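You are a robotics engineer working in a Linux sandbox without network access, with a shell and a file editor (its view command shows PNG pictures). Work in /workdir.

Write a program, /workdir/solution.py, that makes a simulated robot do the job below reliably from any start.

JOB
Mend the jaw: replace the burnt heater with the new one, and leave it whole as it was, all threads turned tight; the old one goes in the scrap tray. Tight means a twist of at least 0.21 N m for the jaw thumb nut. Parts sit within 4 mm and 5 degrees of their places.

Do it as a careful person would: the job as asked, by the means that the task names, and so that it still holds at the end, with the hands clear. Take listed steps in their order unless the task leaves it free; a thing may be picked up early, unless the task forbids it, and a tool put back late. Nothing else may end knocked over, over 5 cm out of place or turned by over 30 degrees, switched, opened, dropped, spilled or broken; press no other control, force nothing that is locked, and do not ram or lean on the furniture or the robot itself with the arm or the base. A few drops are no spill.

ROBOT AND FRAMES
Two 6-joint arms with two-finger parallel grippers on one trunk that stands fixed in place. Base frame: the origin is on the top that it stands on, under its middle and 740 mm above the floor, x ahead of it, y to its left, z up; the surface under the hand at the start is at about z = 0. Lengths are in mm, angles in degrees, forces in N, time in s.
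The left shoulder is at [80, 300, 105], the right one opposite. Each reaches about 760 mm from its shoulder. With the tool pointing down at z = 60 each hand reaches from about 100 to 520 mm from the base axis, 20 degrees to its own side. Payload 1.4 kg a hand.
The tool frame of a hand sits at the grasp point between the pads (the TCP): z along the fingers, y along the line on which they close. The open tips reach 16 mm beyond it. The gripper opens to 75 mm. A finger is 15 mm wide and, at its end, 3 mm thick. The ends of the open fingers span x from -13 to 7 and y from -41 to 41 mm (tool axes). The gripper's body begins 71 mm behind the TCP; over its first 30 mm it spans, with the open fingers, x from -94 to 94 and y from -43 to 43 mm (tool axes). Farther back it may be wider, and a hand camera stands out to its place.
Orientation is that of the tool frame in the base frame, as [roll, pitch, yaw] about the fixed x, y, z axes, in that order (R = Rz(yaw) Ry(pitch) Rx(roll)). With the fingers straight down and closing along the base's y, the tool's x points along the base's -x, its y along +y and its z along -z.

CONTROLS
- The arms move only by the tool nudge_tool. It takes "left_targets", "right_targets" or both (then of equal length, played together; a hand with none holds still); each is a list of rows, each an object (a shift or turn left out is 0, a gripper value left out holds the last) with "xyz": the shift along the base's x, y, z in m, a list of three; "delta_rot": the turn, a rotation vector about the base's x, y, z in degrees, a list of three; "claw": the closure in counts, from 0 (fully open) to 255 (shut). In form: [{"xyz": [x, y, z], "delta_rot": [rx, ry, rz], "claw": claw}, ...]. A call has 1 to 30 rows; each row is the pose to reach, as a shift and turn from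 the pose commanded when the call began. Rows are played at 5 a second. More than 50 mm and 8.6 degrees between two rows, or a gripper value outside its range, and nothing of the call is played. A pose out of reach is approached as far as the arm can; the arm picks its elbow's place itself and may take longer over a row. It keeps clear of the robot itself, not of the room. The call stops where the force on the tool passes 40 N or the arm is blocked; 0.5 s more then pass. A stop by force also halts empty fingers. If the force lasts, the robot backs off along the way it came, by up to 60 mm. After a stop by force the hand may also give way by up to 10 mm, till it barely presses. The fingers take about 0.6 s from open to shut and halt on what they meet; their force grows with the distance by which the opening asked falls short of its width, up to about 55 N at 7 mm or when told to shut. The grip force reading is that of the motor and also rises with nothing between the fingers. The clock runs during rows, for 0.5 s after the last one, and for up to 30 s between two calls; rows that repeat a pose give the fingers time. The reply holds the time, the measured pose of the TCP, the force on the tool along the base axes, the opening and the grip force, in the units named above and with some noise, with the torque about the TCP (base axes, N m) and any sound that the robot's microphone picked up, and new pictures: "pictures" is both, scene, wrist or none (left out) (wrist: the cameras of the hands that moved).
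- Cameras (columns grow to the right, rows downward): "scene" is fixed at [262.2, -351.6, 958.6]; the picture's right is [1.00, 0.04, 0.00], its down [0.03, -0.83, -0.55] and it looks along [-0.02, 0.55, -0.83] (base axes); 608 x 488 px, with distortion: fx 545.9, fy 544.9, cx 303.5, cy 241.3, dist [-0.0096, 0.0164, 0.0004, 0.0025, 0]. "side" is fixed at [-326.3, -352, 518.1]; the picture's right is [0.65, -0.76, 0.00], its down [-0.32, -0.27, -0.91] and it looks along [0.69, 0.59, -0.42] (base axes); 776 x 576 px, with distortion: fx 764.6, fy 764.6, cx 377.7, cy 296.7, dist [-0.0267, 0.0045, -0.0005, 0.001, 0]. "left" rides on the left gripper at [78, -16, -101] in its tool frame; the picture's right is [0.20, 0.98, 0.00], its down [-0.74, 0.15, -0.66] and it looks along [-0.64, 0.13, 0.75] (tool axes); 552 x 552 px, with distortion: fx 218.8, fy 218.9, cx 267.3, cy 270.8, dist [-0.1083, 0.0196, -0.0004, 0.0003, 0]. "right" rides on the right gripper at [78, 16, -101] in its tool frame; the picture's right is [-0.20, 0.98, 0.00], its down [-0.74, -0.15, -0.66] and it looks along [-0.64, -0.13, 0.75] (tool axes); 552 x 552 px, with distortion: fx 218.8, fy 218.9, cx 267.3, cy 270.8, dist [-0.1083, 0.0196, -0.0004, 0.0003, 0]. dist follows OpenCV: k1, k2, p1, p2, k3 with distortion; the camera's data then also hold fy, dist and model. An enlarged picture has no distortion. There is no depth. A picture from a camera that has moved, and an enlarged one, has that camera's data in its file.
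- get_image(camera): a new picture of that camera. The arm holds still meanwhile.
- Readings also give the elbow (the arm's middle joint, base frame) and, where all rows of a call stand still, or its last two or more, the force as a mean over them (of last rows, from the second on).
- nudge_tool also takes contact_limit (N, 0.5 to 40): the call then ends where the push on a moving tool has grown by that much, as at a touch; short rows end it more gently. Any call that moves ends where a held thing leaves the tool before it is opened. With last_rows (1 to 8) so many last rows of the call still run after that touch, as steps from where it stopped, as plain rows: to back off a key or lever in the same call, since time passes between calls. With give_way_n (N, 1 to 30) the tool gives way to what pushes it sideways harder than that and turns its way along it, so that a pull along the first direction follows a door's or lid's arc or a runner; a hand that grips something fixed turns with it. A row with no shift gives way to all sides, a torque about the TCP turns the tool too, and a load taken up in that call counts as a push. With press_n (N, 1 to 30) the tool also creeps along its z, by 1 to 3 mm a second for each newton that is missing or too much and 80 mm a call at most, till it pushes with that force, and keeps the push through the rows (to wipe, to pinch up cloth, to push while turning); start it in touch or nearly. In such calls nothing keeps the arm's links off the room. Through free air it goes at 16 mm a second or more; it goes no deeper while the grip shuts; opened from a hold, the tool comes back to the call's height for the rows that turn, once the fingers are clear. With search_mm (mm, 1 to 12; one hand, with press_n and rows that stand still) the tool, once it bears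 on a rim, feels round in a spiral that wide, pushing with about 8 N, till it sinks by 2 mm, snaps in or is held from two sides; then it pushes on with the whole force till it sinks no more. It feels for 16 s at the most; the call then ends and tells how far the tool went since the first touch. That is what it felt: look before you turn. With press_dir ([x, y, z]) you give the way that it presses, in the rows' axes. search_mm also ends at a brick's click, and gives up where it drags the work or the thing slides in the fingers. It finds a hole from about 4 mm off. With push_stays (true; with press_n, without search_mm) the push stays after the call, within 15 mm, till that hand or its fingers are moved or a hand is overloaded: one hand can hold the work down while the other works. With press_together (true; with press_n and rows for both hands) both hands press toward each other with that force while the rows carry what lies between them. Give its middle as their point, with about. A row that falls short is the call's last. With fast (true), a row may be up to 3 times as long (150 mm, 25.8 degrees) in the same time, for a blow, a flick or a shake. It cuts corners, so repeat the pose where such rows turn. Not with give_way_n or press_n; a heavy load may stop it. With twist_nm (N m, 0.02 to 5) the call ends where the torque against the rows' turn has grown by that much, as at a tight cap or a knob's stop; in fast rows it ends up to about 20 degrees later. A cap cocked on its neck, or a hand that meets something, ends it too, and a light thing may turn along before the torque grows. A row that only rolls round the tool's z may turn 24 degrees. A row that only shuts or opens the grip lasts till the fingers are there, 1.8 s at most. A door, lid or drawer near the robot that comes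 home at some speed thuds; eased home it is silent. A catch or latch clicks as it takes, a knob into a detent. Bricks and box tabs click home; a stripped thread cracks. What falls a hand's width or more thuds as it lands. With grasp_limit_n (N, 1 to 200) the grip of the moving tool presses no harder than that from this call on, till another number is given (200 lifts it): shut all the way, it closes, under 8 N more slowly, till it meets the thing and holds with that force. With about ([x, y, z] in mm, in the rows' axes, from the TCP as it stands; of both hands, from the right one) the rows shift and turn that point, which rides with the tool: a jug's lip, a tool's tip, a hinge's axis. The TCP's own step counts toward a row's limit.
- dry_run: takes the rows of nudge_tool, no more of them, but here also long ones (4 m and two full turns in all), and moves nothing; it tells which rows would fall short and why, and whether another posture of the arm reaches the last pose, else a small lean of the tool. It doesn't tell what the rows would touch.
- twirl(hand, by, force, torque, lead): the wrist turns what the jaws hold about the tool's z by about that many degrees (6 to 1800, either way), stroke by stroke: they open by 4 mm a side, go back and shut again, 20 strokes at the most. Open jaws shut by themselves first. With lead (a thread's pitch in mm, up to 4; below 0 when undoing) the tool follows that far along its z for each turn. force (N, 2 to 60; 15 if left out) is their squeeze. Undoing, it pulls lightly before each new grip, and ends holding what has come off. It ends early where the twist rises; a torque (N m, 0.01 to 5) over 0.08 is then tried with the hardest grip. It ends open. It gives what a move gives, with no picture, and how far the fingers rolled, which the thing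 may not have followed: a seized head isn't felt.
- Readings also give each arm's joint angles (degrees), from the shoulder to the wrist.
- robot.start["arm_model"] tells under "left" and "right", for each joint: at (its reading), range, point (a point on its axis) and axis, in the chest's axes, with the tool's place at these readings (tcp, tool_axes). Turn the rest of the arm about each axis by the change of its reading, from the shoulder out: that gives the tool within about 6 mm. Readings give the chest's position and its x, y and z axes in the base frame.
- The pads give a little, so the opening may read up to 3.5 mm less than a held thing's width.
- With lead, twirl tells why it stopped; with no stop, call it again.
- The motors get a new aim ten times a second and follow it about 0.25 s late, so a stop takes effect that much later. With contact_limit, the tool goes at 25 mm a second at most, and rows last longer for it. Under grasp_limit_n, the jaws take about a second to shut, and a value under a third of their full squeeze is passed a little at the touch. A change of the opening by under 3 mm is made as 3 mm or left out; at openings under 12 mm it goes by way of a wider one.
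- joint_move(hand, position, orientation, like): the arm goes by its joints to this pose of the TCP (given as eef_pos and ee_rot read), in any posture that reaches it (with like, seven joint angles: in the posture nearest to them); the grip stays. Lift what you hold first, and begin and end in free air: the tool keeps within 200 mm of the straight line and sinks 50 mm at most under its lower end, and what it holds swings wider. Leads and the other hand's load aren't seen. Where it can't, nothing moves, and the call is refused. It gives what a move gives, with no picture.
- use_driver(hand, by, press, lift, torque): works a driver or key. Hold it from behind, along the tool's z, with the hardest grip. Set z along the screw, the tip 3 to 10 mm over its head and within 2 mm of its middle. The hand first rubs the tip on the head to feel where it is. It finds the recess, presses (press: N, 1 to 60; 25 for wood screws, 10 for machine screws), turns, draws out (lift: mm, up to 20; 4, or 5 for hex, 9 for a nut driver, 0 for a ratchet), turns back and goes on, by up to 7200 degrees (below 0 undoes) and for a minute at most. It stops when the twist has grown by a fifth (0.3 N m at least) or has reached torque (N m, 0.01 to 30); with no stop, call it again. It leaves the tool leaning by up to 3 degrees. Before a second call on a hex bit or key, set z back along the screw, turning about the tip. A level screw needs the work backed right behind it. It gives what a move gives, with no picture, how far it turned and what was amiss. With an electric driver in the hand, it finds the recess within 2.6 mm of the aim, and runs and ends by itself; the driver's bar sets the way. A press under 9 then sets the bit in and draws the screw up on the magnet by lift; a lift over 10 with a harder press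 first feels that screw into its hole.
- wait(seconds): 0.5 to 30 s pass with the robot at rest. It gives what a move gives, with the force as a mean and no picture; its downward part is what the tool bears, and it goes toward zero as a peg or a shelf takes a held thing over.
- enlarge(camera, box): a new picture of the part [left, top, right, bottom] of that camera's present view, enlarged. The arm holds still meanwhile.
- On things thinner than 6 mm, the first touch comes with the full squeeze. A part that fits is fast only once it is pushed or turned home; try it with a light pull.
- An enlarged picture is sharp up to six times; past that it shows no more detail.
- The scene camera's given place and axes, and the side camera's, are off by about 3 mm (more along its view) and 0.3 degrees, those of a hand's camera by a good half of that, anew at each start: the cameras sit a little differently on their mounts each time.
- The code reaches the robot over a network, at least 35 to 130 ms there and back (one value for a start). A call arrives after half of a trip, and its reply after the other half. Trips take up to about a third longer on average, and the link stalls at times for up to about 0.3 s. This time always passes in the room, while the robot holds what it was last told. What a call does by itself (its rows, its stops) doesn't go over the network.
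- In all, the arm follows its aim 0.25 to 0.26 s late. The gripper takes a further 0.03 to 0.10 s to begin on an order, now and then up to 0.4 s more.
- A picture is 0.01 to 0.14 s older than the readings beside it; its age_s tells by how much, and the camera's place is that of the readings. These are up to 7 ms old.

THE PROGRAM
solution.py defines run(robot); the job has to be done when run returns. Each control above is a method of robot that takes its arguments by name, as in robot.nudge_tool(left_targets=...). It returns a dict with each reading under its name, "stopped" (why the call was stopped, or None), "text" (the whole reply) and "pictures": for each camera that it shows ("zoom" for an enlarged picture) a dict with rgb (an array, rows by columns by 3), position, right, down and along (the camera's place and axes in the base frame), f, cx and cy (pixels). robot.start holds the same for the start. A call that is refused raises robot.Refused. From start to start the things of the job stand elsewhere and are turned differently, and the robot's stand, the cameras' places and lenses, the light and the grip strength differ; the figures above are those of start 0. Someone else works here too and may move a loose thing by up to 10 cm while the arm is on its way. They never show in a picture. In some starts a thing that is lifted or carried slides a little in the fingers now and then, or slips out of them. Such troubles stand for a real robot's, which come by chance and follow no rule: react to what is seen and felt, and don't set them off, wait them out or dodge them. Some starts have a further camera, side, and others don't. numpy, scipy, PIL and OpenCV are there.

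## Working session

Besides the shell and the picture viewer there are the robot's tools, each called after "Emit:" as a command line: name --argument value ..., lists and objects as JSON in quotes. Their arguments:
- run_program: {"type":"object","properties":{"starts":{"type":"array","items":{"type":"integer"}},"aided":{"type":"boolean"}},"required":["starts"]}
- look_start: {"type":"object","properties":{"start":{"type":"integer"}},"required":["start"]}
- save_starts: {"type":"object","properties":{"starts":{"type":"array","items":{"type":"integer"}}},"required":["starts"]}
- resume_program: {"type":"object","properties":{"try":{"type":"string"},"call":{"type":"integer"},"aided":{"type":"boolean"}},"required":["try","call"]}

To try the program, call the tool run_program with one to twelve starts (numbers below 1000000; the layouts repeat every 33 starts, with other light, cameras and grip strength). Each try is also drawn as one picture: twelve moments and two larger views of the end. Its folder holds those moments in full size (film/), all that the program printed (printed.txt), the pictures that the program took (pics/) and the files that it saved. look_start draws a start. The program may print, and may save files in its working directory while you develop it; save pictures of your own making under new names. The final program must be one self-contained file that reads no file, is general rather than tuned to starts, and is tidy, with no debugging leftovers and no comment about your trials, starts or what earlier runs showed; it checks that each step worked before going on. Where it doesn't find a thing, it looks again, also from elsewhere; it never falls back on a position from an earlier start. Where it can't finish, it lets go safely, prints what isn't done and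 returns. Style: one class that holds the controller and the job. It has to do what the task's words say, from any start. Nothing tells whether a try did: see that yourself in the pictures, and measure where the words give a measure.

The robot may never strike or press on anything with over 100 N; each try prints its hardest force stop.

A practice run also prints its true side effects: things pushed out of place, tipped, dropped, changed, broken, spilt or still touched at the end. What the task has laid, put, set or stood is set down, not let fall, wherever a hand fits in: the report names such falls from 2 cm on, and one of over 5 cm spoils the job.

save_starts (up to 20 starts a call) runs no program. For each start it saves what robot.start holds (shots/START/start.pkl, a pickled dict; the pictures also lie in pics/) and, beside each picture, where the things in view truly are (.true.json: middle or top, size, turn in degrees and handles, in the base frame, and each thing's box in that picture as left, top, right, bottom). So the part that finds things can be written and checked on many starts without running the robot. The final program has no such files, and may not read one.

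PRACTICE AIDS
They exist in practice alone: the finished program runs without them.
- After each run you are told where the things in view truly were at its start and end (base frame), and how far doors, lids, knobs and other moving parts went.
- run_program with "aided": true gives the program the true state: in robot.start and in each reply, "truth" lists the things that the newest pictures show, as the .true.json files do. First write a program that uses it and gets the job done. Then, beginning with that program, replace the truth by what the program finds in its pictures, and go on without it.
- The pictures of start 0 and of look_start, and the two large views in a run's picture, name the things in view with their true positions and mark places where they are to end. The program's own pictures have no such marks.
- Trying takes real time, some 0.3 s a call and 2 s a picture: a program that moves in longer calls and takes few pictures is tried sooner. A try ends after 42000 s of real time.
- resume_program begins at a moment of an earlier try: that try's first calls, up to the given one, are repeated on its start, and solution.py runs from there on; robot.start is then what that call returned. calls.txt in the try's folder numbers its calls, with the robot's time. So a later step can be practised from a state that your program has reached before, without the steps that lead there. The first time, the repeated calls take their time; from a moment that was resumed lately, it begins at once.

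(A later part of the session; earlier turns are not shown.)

```bash
cd /workdir; mkdir -p tools view; cat > tools/tab.py <<'E'
import json,glob,pickle,os
import numpy as np
for s in sorted(int(x) for x in os.listdir('shots')):
    if not os.path.exists(f'shots/{s}/start.pkl'): continue
    d=pickle.load(open(f'shots/{s}/start.pkl','rb'))
    T={}
    for f in glob.glob(f'shots/{s}/pics/*.true.json'):
        for t in json.load(open(f))['things']:
            if 'centre' in t: T[(t['name'],tuple(t['centre']))]=t
    print(s,'L',d['left_eef_pos'],'R',d['right_eef_pos'],'scene',d['pictures']['scene']['position'],d['pictures']['scene']['rgb'].shape,d['pictures']['scene']['f'],list(d['pictures']), d['pictures']['left']['rgb'].shape, d['pictures']['left']['f'])
    print('    ',' | '.join(f"{k[0]} {[int(c) for c in k[1]]} y{t['yaw']:.0f} s{[int(c) for c in t['size']]}" for k,t in sorted(T.items())))
E
python3 tools/tab.py
```

```text
0 L [398.4, 296.8, 131.2] R [307.6, -297.6, 130.5] scene [ 262.2 -351.6  958.6] (488, 608, 3) 545.9 ['scene', 'right', 'left', 'side'] (552, 552, 3) 218.8
     burnt heater [339, 190, 50] y-34 s[19, 19, 163] | clamp bar [357, 209, 65] y-135 s[140, 58, 29] | jaw thumb nut [339, 163, 79] y-135 s[28, 28, 30] | jaw thumb nut [375, 255, 79] y-135 s[28, 28, 30] | leaflet [502, -30, 133] y-119 s[420, 193, 265] | new heater [172, 45, 26] y-45 s[19, 19, 163] | scrap tray [541, 407, 18] y-133 s[210, 110, 35]
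1 L [399.6, 296.9, 121.0] R [399.4, -298.0, 130.7] scene [-335.3  -52.6  690.5] (488, 608, 3) 507.1 ['scene', 'right', 'left', 'side'] (552, 552, 3) 218.8
     burnt heater [375, -156, 50] y56 s[19, 19, 163] | clamp bar [357, -138, 65] y-45 s[140, 58, 29] | jaw thumb nut [311, -120, 79] y-45 s[28, 28, 30] | jaw thumb nut [403, -156, 79] y-45 s[28, 28, 30] | leaflet [494, 4, 133] y-46 s[420, 193, 265] | new heater [520, -323, 26] y45 s[19, 19, 163] | scrap tray [159, 46, 18] y-43 s[210, 110, 35]
2 L [398.0, 296.6, 135.6] R [397.6, -297.4, 131.3] scene [-274.2  156.3  725.5] (488, 608, 3) 518.4 ['scene', 'right', 'left', 'side'] (552, 552, 3) 218.8
     burnt heater [375, -156, 50] y56 s[19, 19, 163] | clamp bar [357, -138, 65] y-45 s[140, 58, 29] | jaw thumb nut [311, -120, 79] y-45 s[28, 28, 30] | jaw thumb nut [403, -156, 79] y-45 s[28, 28, 30] | leaflet [534, -19, 133] y-54 s[420, 193, 265] | new heater [520, -323, 26] y45 s[19, 19, 163] | scrap tray [159, 46, 18] y-43 s[210, 110, 35]
3 L [397.9, 297.0, 132.0] R [398.8, -297.2, 131.2] scene [1.2475e+03 1.1000e+00 1.0281e+03] (488, 608, 3) 644.1 ['scene', 'right', 'left', 'side'] (552, 552, 3) 218.8
     burnt heater [375, -156, 50] y56 s[19, 19, 163] | clamp bar [357, -138, 65] y-45 s[140, 58, 29] | jaw thumb nut [311, -120, 79] y-45 s[28, 28, 30] | jaw thumb nut [403, -156, 79] y-45 s[28, 28, 30] | leaflet [564, -47, 133] y-44 s[420, 193, 265] | new heater [520, -323, 26] y45 s[19, 19, 163] | scrap tray [159, 46, 18] y-43 s[210, 110, 35]
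4 L [396.8, 297.2, 133.4] R [396.8, -296.9, 134.8] scene [ -4.4 539.3 732.5] (488, 608, 3) 588.5 ['scene', 'right', 'left', 'side'] (552, 552, 3) 218.8
     burnt heater [340, -121, 50] y56 s[19, 19, 163] | clamp bar [322, -103, 65] y-45 s[140, 58, 29] | jaw thumb nut [276, -85, 79] y-45 s[28, 28, 30] | jaw thumb nut [368, -120, 79] y-45 s[28, 28, 30] | leaflet [532, -7, 133] y-41 s[420, 193, 265] | new heater [485, -288, 26] y45 s[19, 19, 163] | scrap tray [124, 81, 18] y-43 s[210, 110, 35]
5 L [399.4, 296.9, 121.2] R [398.7, -296.9, 131.0] scene [-397.3 -224.1  654.2] (488, 608, 3) 468.6 ['scene', 'right', 'left', 'side'] (552, 552, 3) 218.8
     burnt heater [411, -262, 50] y56 s[19, 19, 163] | clamp bar [392, -244, 65] y-45 s[140, 58, 29] | jaw thumb nut [346, -226, 79] y-45 s[28, 28, 30] | jaw thumb nut [438, -262, 79] y-45 s[28, 28, 30] | leaflet [446, -15, 133] y-39 s[420, 193, 265] | new heater [556, -429, 26] y45 s[19, 19, 163] | scrap tray [194, -60, 18] y-43 s[210, 110, 35]
6 L [397.2, 297.1, 131.7] R [307.9, -298.3, 130.6] scene [-726.4   24.   842.6] (488, 608, 3) 644.1 ['scene', 'right', 'left', 'side'] (552, 552, 3) 218.8
     burnt heater [268, 120, 50] y-34 s[19, 19, 163] | clamp bar [286, 138, 65] y-135 s[140, 58, 29] | jaw thumb nut [269, 92, 79] y-135 s[28, 28, 30] | jaw thumb nut [304, 184, 79] y-135 s[28, 28, 30] | leaflet [461, -65, 133] y-135 s[420, 193, 265] | new heater [101, -25, 26] y-45 s[19, 19, 163] | scrap tray [470, 336, 18] y-133 s[210, 110, 35]
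7 L [400.0, 297.0, 113.8] R [397.0, -297.1, 131.5] scene [-264.5 -110.9  827.8] (488, 608, 3) 624.1 ['scene', 'right', 'left', 'side'] (552, 552, 3) 218.8
     burnt heater [375, -156, 50] y56 s[19, 19, 163] | clamp bar [357, -138, 65] y-45 s[140, 58, 29] | jaw thumb nut [311, -120, 79] y-45 s[28, 28, 30] | jaw thumb nut [403, -156, 79] y-45 s[28, 28, 30] | leaflet [497, 16, 133] y-34 s[420, 193, 265] | new heater [520, -323, 26] y45 s[19, 19, 163] | scrap tray [159, 46, 18] y-43 s[210, 110, 35]
8 L [399.7, 297.3, 118.0] R [389.4, -219.2, 131.0] scene [-143.3   75.2  878.9] (488, 608, 3) 505.1 ['scene', 'right', 'left', 'side'] (552, 552, 3) 218.8
     burnt heater [339, 190, 50] y-34 s[19, 19, 163] | clamp bar [357, 209, 65] y-135 s[140, 58, 29] | jaw thumb nut [339, 163, 79] y-135 s[28, 28, 30] | jaw thumb nut [375, 255, 79] y-135 s[28, 28, 30] | leaflet [560, 34, 133] y-130 s[420, 193, 265] | new heater [172, 45, 26] y-45 s[19, 19, 163] | scrap tray [541, 407, 18] y-133 s[210, 110, 35]
9 L [399.7, 296.7, 119.8] R [398.2, -297.6, 130.9] scene [1106.3 -353.3  687.5] (488, 608, 3) 641.0 ['scene', 'right', 'left', 'side'] (552, 552, 3) 218.8
     burnt heater [411, -192, 50] y56 s[19, 19, 163] | clamp bar [392, -173, 65] y-45 s[140, 58, 29] | jaw thumb nut [346, -156, 79] y-45 s[28, 28, 30] | jaw thumb nut [438, -191, 79] y-45 s[28, 28, 30] | leaflet [580, -120, 133] y-44 s[420, 193, 265] | new heater [556, -359, 26] y45 s[19, 19, 163] | scrap tray [194, 11, 18] y-43 s[210, 110, 35]
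10 L [398.3, 296.8, 131.8] R [398.2, -297.9, 131.2] scene [ 963.3 -177.6  805.9] (488, 608, 3) 533.3 ['scene', 'right', 'left', 'side'] (552, 552, 3) 218.8
     burnt heater [375, -156, 50] y56 s[19, 19, 163] | clamp bar [357, -138, 65] y-45 s[140, 58, 29] | jaw thumb nut [311, -120, 79] y-45 s[28, 28, 30] | jaw thumb nut [403, -156, 79] y-45 s[28, 28, 30] | leaflet [614, -22, 133] y-49 s[420, 193, 265] | new heater [520, -323, 26] y45 s[19, 19, 163] | scrap tray [159, 46, 18] y-43 s[210, 110, 35]
11 L [399.5, 297.6, 120.9] R [396.9, -297.5, 131.1] scene [774.2 182.1 899.6] (488, 608, 3) 644.1 ['scene', 'right', 'left', 'side'] (552, 552, 3) 218.8
     burnt heater [375, -156, 50] y56 s[19, 19, 163] | clamp bar [357, -138, 65] y-45 s[140, 58, 29] | jaw thumb nut [311, -120, 79] y-45 s[28, 28, 30] | jaw thumb nut [403, -156, 79] y-45 s[28, 28, 30] | leaflet [566, 11, 133] y-46 s[420, 193, 265] | new heater [520, -323, 26] y45 s[19, 19, 163] | scrap tray [159, 46, 18] y-43 s[210, 110, 35]
12 L [399.1, 296.9, 120.6] R [400.0, -297.2, 130.9] scene [-1025.5   -53.5  1058.7] (488, 608, 3) 644.1 ['scene', 'right', 'left', 'side'] (552, 552, 3) 218.8
     burnt heater [411, -262, 50] y56 s[19, 19, 163] | clamp bar [392, -244, 65] y-45 s[140, 58, 29] | jaw thumb nut [346, -226, 79] y-45 s[28, 28, 30] | jaw thumb nut [438, -262, 79] y-45 s[28, 28, 30] | leaflet [618, -116, 133] y-41 s[420, 193, 265] | new heater [556, -429, 26] y45 s[19, 19, 163] | scrap tray [194, -60, 18] y-43 s[210, 110, 35]
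13 L [396.8, 296.7, 132.4] R [306.6, -297.3, 130.7] scene [-338.5 -195.1  677.4] (488, 608, 3) 627.9 ['scene', 'right', 'left', 'side'] (552, 552, 3) 218.8
     burnt heater [339, 190, 50] y-34 s[19, 19, 163] | clamp bar [357, 209, 65] y-135 s[140, 58, 29] | jaw thumb nut [339, 163, 79] y-135 s[28, 28, 30] | jaw thumb nut [375, 255, 79] y-135 s[28, 28, 30] | leaflet [531, 8, 133] y-131 s[420, 193, 265] | new heater [172, 45, 26] y-45 s[19, 19, 163] | scrap tray [541, 407, 18] y-133 s[210, 110, 35]
14 L [398.4, 300.1, 131.4] R [399.4, -297.1, 131.0] scene [1061.1  203.5 1134.5] (488, 608, 3) 644.1 ['scene', 'right', 'left', 'side'] (552, 552, 3) 218.8
     burnt heater [375, -156, 50] y56 s[19, 19, 163] | clamp bar [357, -138, 65] y-45 s[140, 58, 29] | jaw thumb nut [311, -120, 79] y-45 s[28, 28, 30] | jaw thumb nut [403, -156, 79] y-45 s[28, 28, 30] | leaflet [438, 43, 133] y-48 s[420, 193, 265] | new heater [520, -323, 26] y45 s[19, 19, 163] | scrap tray [159, 46, 18] y-43 s[210, 110, 35]
15 L [398.0, 297.2, 131.1] R [399.6, -296.7, 130.9] scene [883.3 164.4 906.7] (488, 608, 3) 644.1 ['scene', 'right', 'left', 'side'] (552, 552, 3) 218.8
     burnt heater [375, -156, 50] y56 s[19, 19, 163] | clamp bar [357, -138, 65] y-45 s[140, 58, 29] | jaw thumb nut [311, -120, 79] y-45 s[28, 28, 30] | jaw thumb nut [403, -156, 79] y-45 s[28, 28, 30] | leaflet [572, -13, 133] y-27 s[420, 193, 265] | new heater [520, -323, 26] y45 s[19, 19, 163] | scrap tray [159, 46, 18] y-43 s[210, 110, 35]
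17 L [399.2, 297.0, 125.5] R [399.3, -297.1, 130.6] scene [1026.5 -242.2  813.8] (488, 608, 3) 599.4 ['scene', 'right', 'left', 'side'] (552, 552, 3) 218.8
     burnt heater [411, -192, 50] y56 s[19, 19, 163] | clamp bar [392, -173, 65] y-45 s[140, 58, 29] | jaw thumb nut [346, -156, 79] y-45 s[28, 28, 30] | jaw thumb nut [438, -191, 79] y-45 s[28, 28, 30] | leaflet [607, 9, 133] y-52 s[420, 193, 265] | new heater [556, -359, 26] y45 s[19, 19, 163] | scrap tray [194, 11, 18] y-43 s[210, 110, 35]
18 L [398.9, 297.4, 122.4] R [399.1, -297.1, 121.0] scene [-59.  527.4 710.7] (488, 608, 3) 569.6 ['scene', 'right', 'left', 'side'] (552, 552, 3) 218.8
     burnt heater [340, -121, 50] y56 s[19, 19, 163] | clamp bar [322, -103, 65] y-45 s[140, 58, 29] | jaw thumb nut [276, -85, 79] y-45 s[28, 28, 30] | jaw thumb nut [368, -120, 79] y-45 s[28, 28, 30] | leaflet [558, 1, 133] y-41 s[420, 193, 265] | new heater [485, -288, 26] y45 s[19, 19, 163] | scrap tray [124, 81, 18] y-43 s[210, 110, 35]
19 L [307.2, 297.2, 131.3] R [399.4, -298.0, 130.9] scene [-315.4  151.5 1193.2] (488, 608, 3) 644.1 ['scene', 'right', 'left', 'side'] (552, 552, 3) 218.8
     burnt heater [375, -156, 50] y56 s[19, 19, 163] | clamp bar [357, -138, 65] y-45 s[140, 58, 29] | jaw thumb nut [311, -120, 79] y-45 s[28, 28, 30] | jaw thumb nut [403, -156, 79] y-45 s[28, 28, 30] | leaflet [521, 45, 133] y-65 s[420, 193, 265] | new heater [520, -323, 26] y45 s[19, 19, 163] | scrap tray [159, 46, 18] y-43 s[210, 110, 35]
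20 L [396.7, 297.0, 132.9] R [397.7, -297.4, 131.0] scene [1267.5 -390.1  955.3] (488, 608, 3) 644.1 ['scene', 'right', 'left', 'side'] (552, 552, 3) 218.8
     burnt heater [375, -156, 50] y56 s[19, 19, 163] | clamp bar [357, -138, 65] y-45 s[140, 58, 29] | jaw thumb nut [311, -120, 79] y-45 s[28, 28, 30] | jaw thumb nut [403, -156, 79] y-45 s[28, 28, 30] | leaflet [589, -25, 133] y-44 s[420, 193, 265] | new heater [520, -323, 26] y45 s[19, 19, 163] | scrap tray [159, 46, 18] y-43 s[210, 110, 35]
21 L [397.0, 297.3, 132.9] R [396.6, -297.5, 131.5] scene [-1.606e+02  1.000e-01  8.844e+02] (488, 608, 3) 529.6 ['scene', 'right', 'left', 'side'] (552, 552, 3) 218.8
     burnt heater [375, -156, 50] y56 s[19, 19, 163] | clamp bar [357, -138, 65] y-45 s[140, 58, 29] | jaw thumb nut [311, -120, 79] y-45 s[28, 28, 30] | jaw thumb nut [403, -156, 79] y-45 s[28, 28, 30] | leaflet [570, -44, 133] y-55 s[420, 193, 265] | new heater [520, -323, 26] y45 s[19, 19, 163] | scrap tray [159, 46, 18] y-43 s[210, 110, 35]
22 L [399.9, 296.9, 117.9] R [388.7, -219.5, 131.1] scene [ 368.8 -438.3  813.7] (488, 608, 3) 644.1 ['scene', 'right', 'left', 'side'] (552, 552, 3) 218.8
     burnt heater [339, 190, 50] y-34 s[19, 19, 163] | clamp bar [357, 209, 65] y-135 s[140, 58, 29] | jaw thumb nut [339, 163, 79] y-135 s[28, 28, 30] | jaw thumb nut [375, 255, 79] y-135 s[28, 28, 30] | leaflet [570, 82, 133] y-124 s[420, 193, 265] | new heater [172, 45, 26] y-45 s[19, 19, 163] | scrap tray [541, 407, 18] y-133 s[210, 110, 35]
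23 L [397.1, 297.7, 132.7] R [396.8, -297.2, 131.1] scene [-306.8  -70.2  720.6] (488, 608, 3) 566.7 ['scene', 'right', 'left', 'side'] (552, 552, 3) 218.8
     burnt heater [375, -156, 50] y56 s[19, 19, 163] | clamp bar [357, -138, 65] y-45 s[140, 58, 29] | jaw thumb nut [311, -120, 79] y-45 s[28, 28, 30] | jaw thumb nut [403, -156, 79] y-45 s[28, 28, 30] | leaflet [496, 6, 133] y-48 s[420, 193, 265] | new heater [520, -323, 26] y45 s[19, 19, 163] | scrap tray [159, 46, 18] y-43 s[210, 110, 35]
24 L [398.3, 297.4, 132.0] R [398.4, -297.8, 131.0] scene [-343.2  -82.3  742.3] (488, 608, 3) 599.6 ['scene', 'right', 'left', 'side'] (552, 552, 3) 218.8
     burnt heater [375, -156, 50] y56 s[19, 19, 163] | clamp bar [357, -138, 65] y-45 s[140, 58, 29] | jaw thumb nut [311, -120, 79] y-45 s[28, 28, 30] | jaw thumb nut [403, -156, 79] y-45 s[28, 28, 30] | leaflet [562, -1, 133] y-33 s[420, 193, 265] | new heater [520, -323, 26] y45 s[19, 19, 163] | scrap tray [159, 46, 18] y-43 s[210, 110, 35]
25 L [399.0, 299.0, 131.9] R [398.5, -297.8, 131.1] scene [-188.6   71.   821.5] (488, 608, 3) 603.4 ['scene', 'right', 'left', 'side'] (552, 552, 3) 218.8
     burnt heater [411, -192, 50] y56 s[19, 19, 163] | clamp bar [392, -173, 65] y-45 s[140, 58, 29] | jaw thumb nut [346, -156, 79] y-45 s[28, 28, 30] | jaw thumb nut [438, -191, 79] y-45 s[28, 28, 30] | leaflet [473, 66, 133] y-55 s[420, 193, 265] | new heater [556, -359, 26] y45 s[19, 19, 163] | scrap tray [194, 11, 18] y-43 s[210, 110, 35]
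26 L [399.1, 299.1, 120.6] R [399.4, -297.7, 130.8] scene [1052.8 -316.5  770. ] (488, 608, 3) 581.5 ['scene', 'right', 'left', 'side'] (552, 552, 3) 218.8
     burnt heater [411, -192, 50] y56 s[19, 19, 163] | clamp bar [392, -173, 65] y-45 s[140, 58, 29] | jaw thumb nut [346, -156, 79] y-45 s[28, 28, 30] | jaw thumb nut [438, -191, 79] y-45 s[28, 28, 30] | leaflet [505, 32, 133] y-59 s[420, 193, 265] | new heater [556, -359, 26] y45 s[19, 19, 163] | scrap tray [194, 11, 18] y-43 s[210, 110, 35]
27 L [396.9, 296.8, 133.1] R [397.4, -297.6, 131.6] scene [1064.2  -62.9  772.3] (488, 608, 3) 644.1 ['scene', 'right', 'left', 'side'] (552, 552, 3) 218.8
     burnt heater [375, -156, 50] y56 s[19, 19, 163] | clamp bar [357, -138, 65] y-45 s[140, 58, 29] | jaw thumb nut [311, -120, 79] y-45 s[28, 28, 30] | jaw thumb nut [403, -156, 79] y-45 s[28, 28, 30] | leaflet [538, -13, 133] y-30 s[420, 193, 265] | new heater [520, -323, 26] y45 s[19, 19, 163] | scrap tray [159, 46, 18] y-43 s[210, 110, 35]
28 L [399.1, 297.5, 133.3] R [397.2, -297.5, 131.8] scene [-395.9 -172.9  624. ] (488, 608, 3) 558.4 ['scene', 'right', 'left', 'side'] (552, 552, 3) 218.8
     burnt heater [375, -156, 50] y56 s[19, 19, 163] | clamp bar [357, -138, 65] y-45 s[140, 58, 29] | jaw thumb nut [311, -120, 79] y-45 s[28, 28, 30] | jaw thumb nut [403, -156, 79] y-45 s[28, 28, 30] | leaflet [569, -33, 133] y-39 s[420, 193, 265] | new heater [520, -323, 26] y45 s[19, 19, 163] | scrap tray [159, 46, 18] y-43 s[210, 110, 35]
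29 L [307.3, 297.6, 131.9] R [398.2, -297.1, 131.0] scene [-260.9  159.9  756.6] (488, 608, 3) 538.4 ['scene', 'right', 'left', 'side'] (552, 552, 3) 218.8
     burnt heater [375, -156, 50] y56 s[19, 19, 163] | clamp bar [357, -138, 65] y-45 s[140, 58, 29] | jaw thumb nut [311, -120, 79] y-45 s[28, 28, 30] | jaw thumb nut [403, -156, 79] y-45 s[28, 28, 30] | leaflet [549, 61, 133] y-59 s[420, 193, 265] | new heater [520, -323, 26] y45 s[19, 19, 163] | scrap tray [159, 46, 18] y-43 s[210, 110, 35]
30 L [398.8, 297.0, 132.7] R [388.7, -219.5, 131.1] scene [-869.4 -148.2 1161. ] (488, 608, 3) 644.1 ['scene', 'right', 'left', 'side'] (552, 552, 3) 218.8
     burnt heater [339, 190, 50] y-34 s[19, 19, 163] | clamp bar [357, 209, 65] y-135 s[140, 58, 29] | jaw thumb nut [339, 163, 79] y-135 s[28, 28, 30] | jaw thumb nut [375, 255, 79] y-135 s[28, 28, 30] | leaflet [548, 10, 133] y-134 s[420, 193, 265] | new heater [172, 45, 26] y-45 s[19, 19, 163] | scrap tray [541, 407, 18] y-133 s[210, 110, 35]
31 L [388.4, 219.6, 133.6] R [397.6, -297.9, 131.7] scene [814.4 314.  774. ] (488, 608, 3) 644.1 ['scene', 'right', 'left', 'side'] (552, 552, 3) 218.8
     burnt heater [411, -262, 50] y56 s[19, 19, 163] | clamp bar [392, -244, 65] y-45 s[140, 58, 29] | jaw thumb nut [346, -226, 79] y-45 s[28, 28, 30] | jaw thumb nut [438, -262, 79] y-45 s[28, 28, 30] | leaflet [529, -85, 133] y-55 s[420, 193, 265] | new heater [556, -429, 26] y45 s[19, 19, 163] | scrap tray [194, -60, 18] y-43 s[210, 110, 35]
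32 L [397.4, 297.1, 132.3] R [388.5, -219.1, 130.8] scene [-253.1 -123.8  739.2] (488, 608, 3) 608.6 ['scene', 'right', 'left', 'side'] (552, 552, 3) 218.8
     burnt heater [339, 190, 50] y-34 s[19, 19, 163] | clamp bar [357, 209, 65] y-135 s[140, 58, 29] | jaw thumb nut [339, 163, 79] y-135 s[28, 28, 30] | jaw thumb nut [375, 255, 79] y-135 s[28, 28, 30] | leaflet [538, 42, 133] y-118 s[420, 193, 265] | new heater [172, 45, 26] y-45 s[19, 19, 163] | scrap tray [541, 407, 18] y-133 s[210, 110, 35]
33 L [398.3, 297.1, 131.1] R [307.8, -297.7, 130.7] scene [-344.9 -182.8  673.5] (488, 608, 3) 630.5 ['scene', 'right', 'left', 'side'] (552, 552, 3) 218.8
     burnt heater [339, 190, 50] y-34 s[19, 19, 163] | clamp bar [357, 209, 65] y-135 s[140, 58, 29] | jaw thumb nut [339, 163, 79] y-135 s[28, 28, 30] | jaw thumb nut [375, 255, 79] y-135 s[28, 28, 30] | leaflet [502, -30, 133] y-119 s[420, 193, 265] | new heater [172, 45, 26] y-45 s[19, 19, 163] | scrap tray [541, 407, 18] y-133 s[210, 110, 35]
34 L [399.3, 296.9, 121.0] R [399.4, -297.8, 130.7] scene [ 957.3 -304.3  786.3] (488, 608, 3) 572.1 ['scene', 'right', 'left', 'side'] (552, 552, 3) 218.8
     burnt heater [375, -156, 50] y56 s[19, 19, 163] | clamp bar [357, -138, 65] y-45 s[140, 58, 29] | jaw thumb nut [311, -120, 79] y-45 s[28, 28, 30] | jaw thumb nut [403, -156, 79] y-45 s[28, 28, 30] | leaflet [494, 4, 133] y-46 s[420, 193, 265] | new heater [520, -323, 26] y45 s[19, 19, 163] | scrap tray [159, 46, 18] y-43 s[210, 110, 35]
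35 L [398.0, 296.9, 135.6] R [397.3, -297.4, 131.2] scene [-621.5  268.5  809. ] (488, 608, 3) 644.1 ['scene', 'right', 'left', 'side'] (552, 552, 3) 218.8
     burnt heater [375, -156, 50] y56 s[19, 19, 163] | clamp bar [357, -138, 65] y-45 s[140, 58, 29] | jaw thumb nut [311, -120, 79] y-45 s[28, 28, 30] | jaw thumb nut [403, -156, 79] y-45 s[28, 28, 30] | leaflet [534, -19, 133] y-54 s[420, 193, 265] | new heater [520, -323, 26] y45 s[19, 19, 163] | scrap tray [159, 46, 18] y-43 s[210, 110, 35]
36 L [398.4, 296.9, 131.9] R [398.9, -297.4, 131.0] scene [ 427.   -56.9 1059.1] (488, 608, 3) 644.1 ['scene', 'right', 'left', 'side'] (552, 552, 3) 218.8
     burnt heater [375, -156, 50] y56 s[19, 19, 163] | clamp bar [357, -138, 65] y-45 s[140, 58, 29] | jaw thumb nut [311, -120, 79] y-45 s[28, 28, 30] | jaw thumb nut [403, -156, 79] y-45 s[28, 28, 30] | leaflet [564, -47, 133] y-44 s[420, 193, 265] | new heater [520, -323, 26] y45 s[19, 19, 163] | scrap tray [159, 46, 18] y-43 s[210, 110, 35]
66 L [398.4, 296.9, 131.3] R [307.8, -297.4, 130.6] scene [-333.5 -155.8  708.8] (488, 608, 3) 523.0 ['scene', 'right', 'left', 'side'] (552, 552, 3) 218.8
     burnt heater [339, 190, 50] y-34 s[19, 19, 163] | clamp bar [357, 209, 65] y-135 s[140, 58, 29] | jaw thumb nut [339, 163, 79] y-135 s[28, 28, 30] | jaw thumb nut [375, 255, 79] y-135 s[28, 28, 30] | leaflet [502, -30, 133] y-119 s[420, 193, 265] | new heater [172, 45, 26] y-45 s[19, 19, 163] | scrap tray [541, 407, 18] y-133 s[210, 110, 35]
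67 L [399.4, 296.9, 121.0] R [399.5, -297.8, 131.0] scene [ 996.2 -273.5  755.2] (488, 608, 3) 596.5 ['scene', 'right', 'left', 'side'] (552, 552, 3) 218.8
     burnt heater [375, -156, 50] y56 s[19, 19, 163] | clamp bar [357, -138, 65] y-45 s[140, 58, 29] | jaw thumb nut [311, -120, 79] y-45 s[28, 28, 30] | jaw thumb nut [403, -156, 79] y-45 s[28, 28, 30] | leaflet [494, 4, 133] y-46 s[420, 193, 265] | new heater [520, -323, 26] y45 s[19, 19, 163] | scrap tray [159, 46, 18] y-43 s[210, 110, 35]
```

```bash
cd /workdir; cat > tools/mont.py <<'E'
import sys,cv2,numpy as np,os
def mont(files,cols,w,out,labels=None):
    ims=[]
    for i,f in enumerate(files):
        im=cv2.imread(f) if isinstance(f,str) else f
        h=int(w*0.82) if im.shape[0]!=im.shape[1] else w
        sc=min(w/im.shape[1],h/im.shape[0])
        im=cv2.resize(im,None,fx=sc,fy=sc,interpolation=cv2.INTER_AREA if sc<1 else cv2.INTER_CUBIC)
        c=np.zeros((h,w,3),np.uint8); c[:im.shape[0],:im.shape[1]]=im[:h,:w]
        cv2.putText(c,labels[i] if labels else (os.path.basename(f) if isinstance(f,str) else str(i)),(4,16),0,0.5,(0,255,255),1)
        ims.append(c)
    H=max(i.shape[0] for i in ims)
    ims=[np.pad(i,((0,H-i.shape[0]),(0,0),(0,0))) for i in ims]
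    while len(ims)%cols: ims.append(np.zeros_like(ims[0]))
    cv2.imwrite(out,np.vstack([np.hstack(ims[i:i+cols]) for i in range(0,len(ims),cols)]))
if __name__=='__main__':
    mont(sys.argv[4:],int(sys.argv[2]),int(sys.argv[3]),sys.argv[1])
E
python3 -c "
import sys; sys.path.insert(0,'tools')
from mont import mont
ss=list(range(1,13))
mont([f'shots/{s}/pics/000_scene.png' for s in ss],4,500,'view/m1.png',[str(s) for s in ss])
ss=[13,14,15,17,18,19,20,21,22,23,24,25]
mont([f'shots/{s}/pics/000_scene.png' for s in ss],4,500,'view/m2.png',[str(s) for s in ss])
"
```

```text
(no output)
```

View /workdir/view/m1.png

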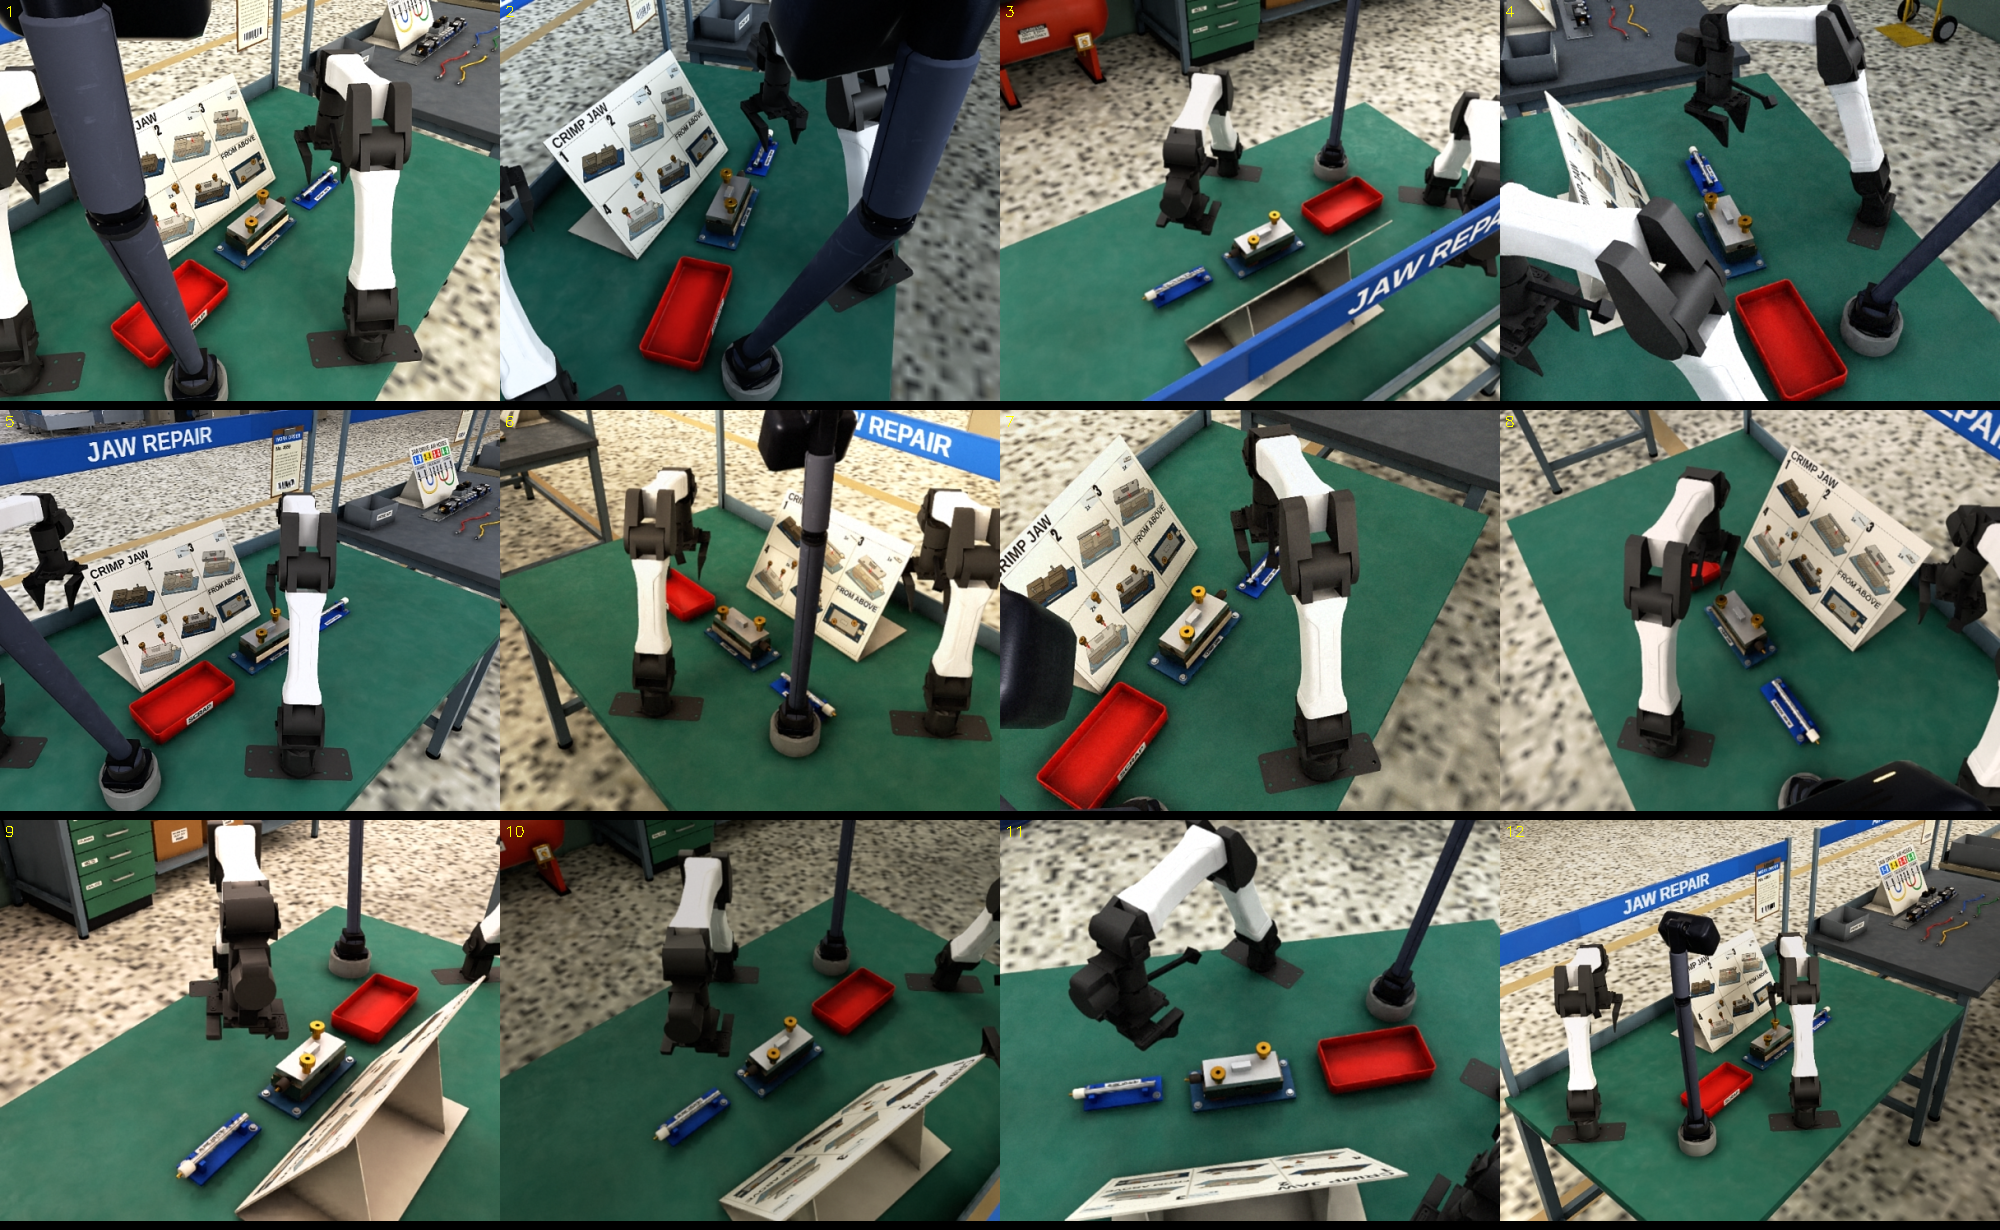

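View /workdir/view/m2.png

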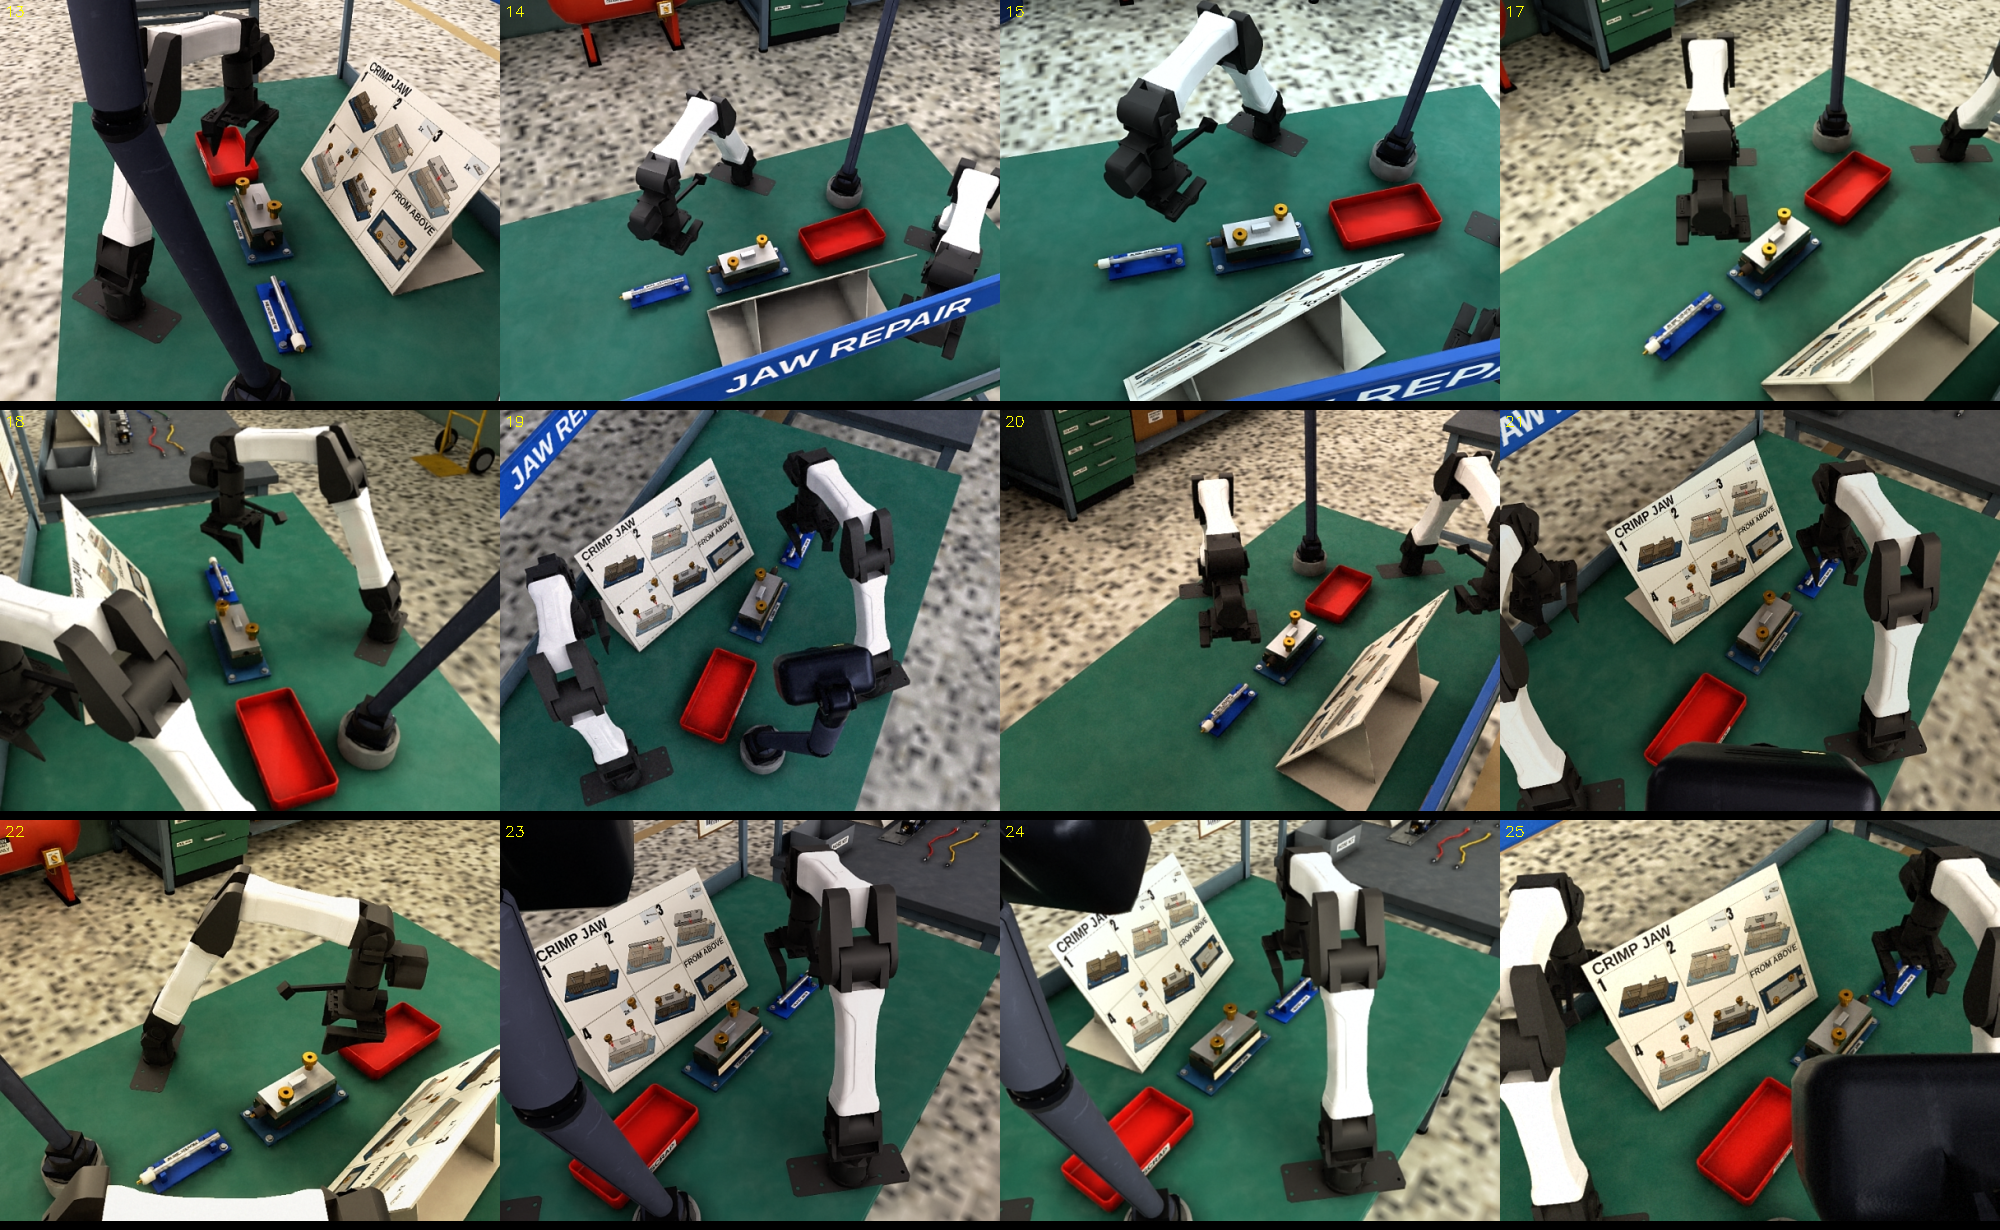

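```bash
cd /workdir; cat > solution.py <<'E'
import numpy as np, cv2
def run(robot):
    def z(cam,box,name):
        r=robot.enlarge(camera=cam,box=box)
        p=r['pictures']['zoom']
        print(name,{k:(v if k!='rgb' else v.shape) for k,v in p.items()})
        print(r['text'])
        cv2.imwrite(name+'.png',p['rgb'][:,:,::-1])
    z('side',[470,140,760,480],'a')
    z('side',[530,170,680,290],'b')
    z('side',[470,250,620,390],'c')
    z('side',[580,240,760,460],'d')
    z('side',[330,280,460,420],'e')
    z('side',[335,410,465,540],'f')
    z('left',[30,0,300,240],'g')
    z('scene',[305,215,415,325],'h')
    z('right',[400,190,520,310],'i')
E
```

```text
(no output)
```

Emit:
run_program --starts '[0]' --aided true

```text
start 0: the program ran to its end; ended at 1 s after 9 calls; force stops 0; side effects: none; picture: runs/004_start0/film.png
truly, at the start (base frame, mm): new heater middle [172.0, 45.0, 26.0], turned -45.0 degrees; clamp bar middle [357.0, 209.0, 65.0], turned -135.0 degrees; jaw thumb nut middle [375.0, 255.0, 79.0], turned -135.0 degrees; jaw thumb nut middle [339.0, 163.0, 79.0], turned -135.0 degrees; burnt heater middle [339.0, 190.0, 50.0], turned -34.0 degrees; scrap tray top [541.0, 407.0, 4.0], turned -133.0 degrees; scrap tray middle [541.0, 407.0, 18.0], turned -133.0 degrees; leaflet middle [502.0, -30.0, 133.0], turned -119.0 degrees
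truly, at the end (base frame, mm): new heater middle [172.0, 45.0, 26.0], turned -45.0 degrees; clamp bar middle [357.0, 209.0, 65.0], turned -135.0 degrees; jaw thumb nut middle [375.0, 255.0, 79.0], turned -135.0 degrees; jaw thumb nut middle [339.0, 163.0, 79.0], turned -135.0 degrees; burnt heater middle [339.0, 190.0, 50.0], turned -34.0 degrees; scrap tray top [541.0, 407.0, 4.0], turned -133.0 degrees; scrap tray middle [541.0, 407.0, 18.0], turned -133.0 degrees; leaflet middle [502.0, -30.0, 133.0], turned -119.0 degrees
0.121, 'rgb': (577, 776, 3)}
1.69 times; it has an f, cx and cy of its own
b {'position': array([-326.3, -352. ,  518.1]), 'right': array([ 0.6518, -0.7584,  0.    ]), 'down': array([-0.3171, -0.2726, -0.9084]), 'along': array([ 0.6889,  0.5921, -0.4181]), 'f': 3665.4, 'cx': -704.4, 'cy': 609.2, 'age_s': 0.091, 'rgb': (577, 776, 3)}
4.79 times; it has an f, cx and cy of its own
c {'position': array([-326.3, -352. ,  518.1]), 'right': array([ 0.6518, -0.7584,  0.    ]), 'down': array([-0.3171, -0.2726, -0.9084]), 'along': array([ 0.6889,  0.5921, -0.4181]), 'f': 3144.0, 'cx': -301.1, 'cy': 192.3, 'age_s': 0.105, 'rgb': (577, 776, 3)}
4.11 times; it has an f, cx and cy of its own
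d {'position': array([-326.3, -352. ,  518.1]), 'right': array([ 0.6518, -0.7584,  0.    ]), 'down': array([-0.3171, -0.2726, -0.9084]), 'along': array([ 0.6889,  0.5921, -0.4181]), 'f': 1993.1, 'cx': -278.3, 'cy': 148.2, 'age_s': 0.098, 'rgb': (577, 776, 3)}
2.61 times; it has an f, cx and cy of its own
e {'position': array([-326.3, -352. ,  518.1]), 'right': array([ 0.6518, -0.7584,  0.    ]), 'down': array([-0.3171, -0.2726, -0.9084]), 'along': array([ 0.6889,  0.5921, -0.4181]), 'f': 3149.6, 'cx': 316.6, 'cy': 68.8, 'age_s': 0.101, 'rgb': (577, 776, 3)}
4.12 times; it has an f, cx and cy of its own
f {'position': array([-326.3, -352. ,  518.1]), 'right': array([ 0.6518, -0.7584,  0.    ]), 'down': array([-0.3171, -0.2726, -0.9084]), 'along': array([ 0.6889,  0.5921, -0.4181]), 'f': 3375.0, 'cx': 289.6, 'cy': -500.6, 'age_s': 0.095, 'rgb': (577, 776, 3)}
4.41 times; it has an f, cx and cy of its own
g {'position': array([320.2, 281.1, 232.6]), 'right': array([-0.2042,  0.9789, -0.005 ]), 'down': array([0.7374, 0.1572, 0.6569]), 'along': array([ 0.6439,  0.1305, -0.7539]), 'f': 382.8, 'cx': 485.7, 'cy': 580.1, 'age_s': 0.114, 'rgb': (552, 552, 3)}
1.75 times; it has an f, cx and cy of its own
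h {'position': array([ 262.2, -351.6,  958.6]), 'right': array([0.9993, 0.037 , 0.    ]), 'down': array([ 0.0309, -0.8337, -0.5514]), 'along': array([-0.0204,  0.551 , -0.8342]), 'f': 2409.9, 'cx': 54.8, 'cy': 116.1, 'age_s': 0.1, 'rgb': (486, 608, 3)}
4.41 times; it has an f, cx and cy of its own
i {'position': array([ 230.4, -281.2,  232.1]), 'right': array([0.2103, 0.9776, 0.0058]), 'down': array([ 0.7365, -0.1623,  0.6567]), 'along': array([ 0.6429, -0.1339, -0.7542]), 'f': 784.1, 'cx': -495.9, 'cy': 362.0, 'age_s': 0.1, 'rgb': (552, 552, 3)}
3.58 times; it has an f, cx and cy of its own
```

```bash
cd /workdir; ls -R runs/004_start0; cat runs/004_start0/calls.txt; python3 tools/mont.py view/m1.png 2 900 runs/004_start0/{b,c,d,e}.png;  python3 tools/mont.py view/m2.png 2 800 runs/004_start0/{f,g,h,i}.png
```

```text
runs/004_start0:
a.png
b.png
c.png
calls.txt
d.png
e.png
f.png
film
film.png
g.png
h.png
i.png
pics
printed.txt
solution.py

runs/004_start0/film:
00_0s.png
01_0s.png
02_0s.png
03_0s.png
04_0s.png
05_0s.png
06_1s.png
07_1s.png
08_1s.png
09_1s.png
10_1s.png
11_1s.png

runs/004_start0/pics:
000_left.json
000_left.png
000_right.json
000_right.png
000_scene.json
000_scene.png
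000_side.json
000_side.png
001_zoom.json
001_zoom.png
002_zoom.json
002_zoom.png
003_zoom.json
003_zoom.png
004_zoom.json
004_zoom.png
005_zoom.json
005_zoom.png
006_zoom.json
006_zoom.png
007_zoom.json
007_zoom.png
008_zoom.json
008_zoom.png
009_zoom.json
009_zoom.png
1 0.1 s enlarge
2 0.1 s enlarge
3 0.2 s enlarge
4 0.3 s enlarge
5 0.3 s enlarge
6 0.4 s enlarge
7 0.5 s enlarge
8 0.5 s enlarge
9 0.6 s enlarge
```

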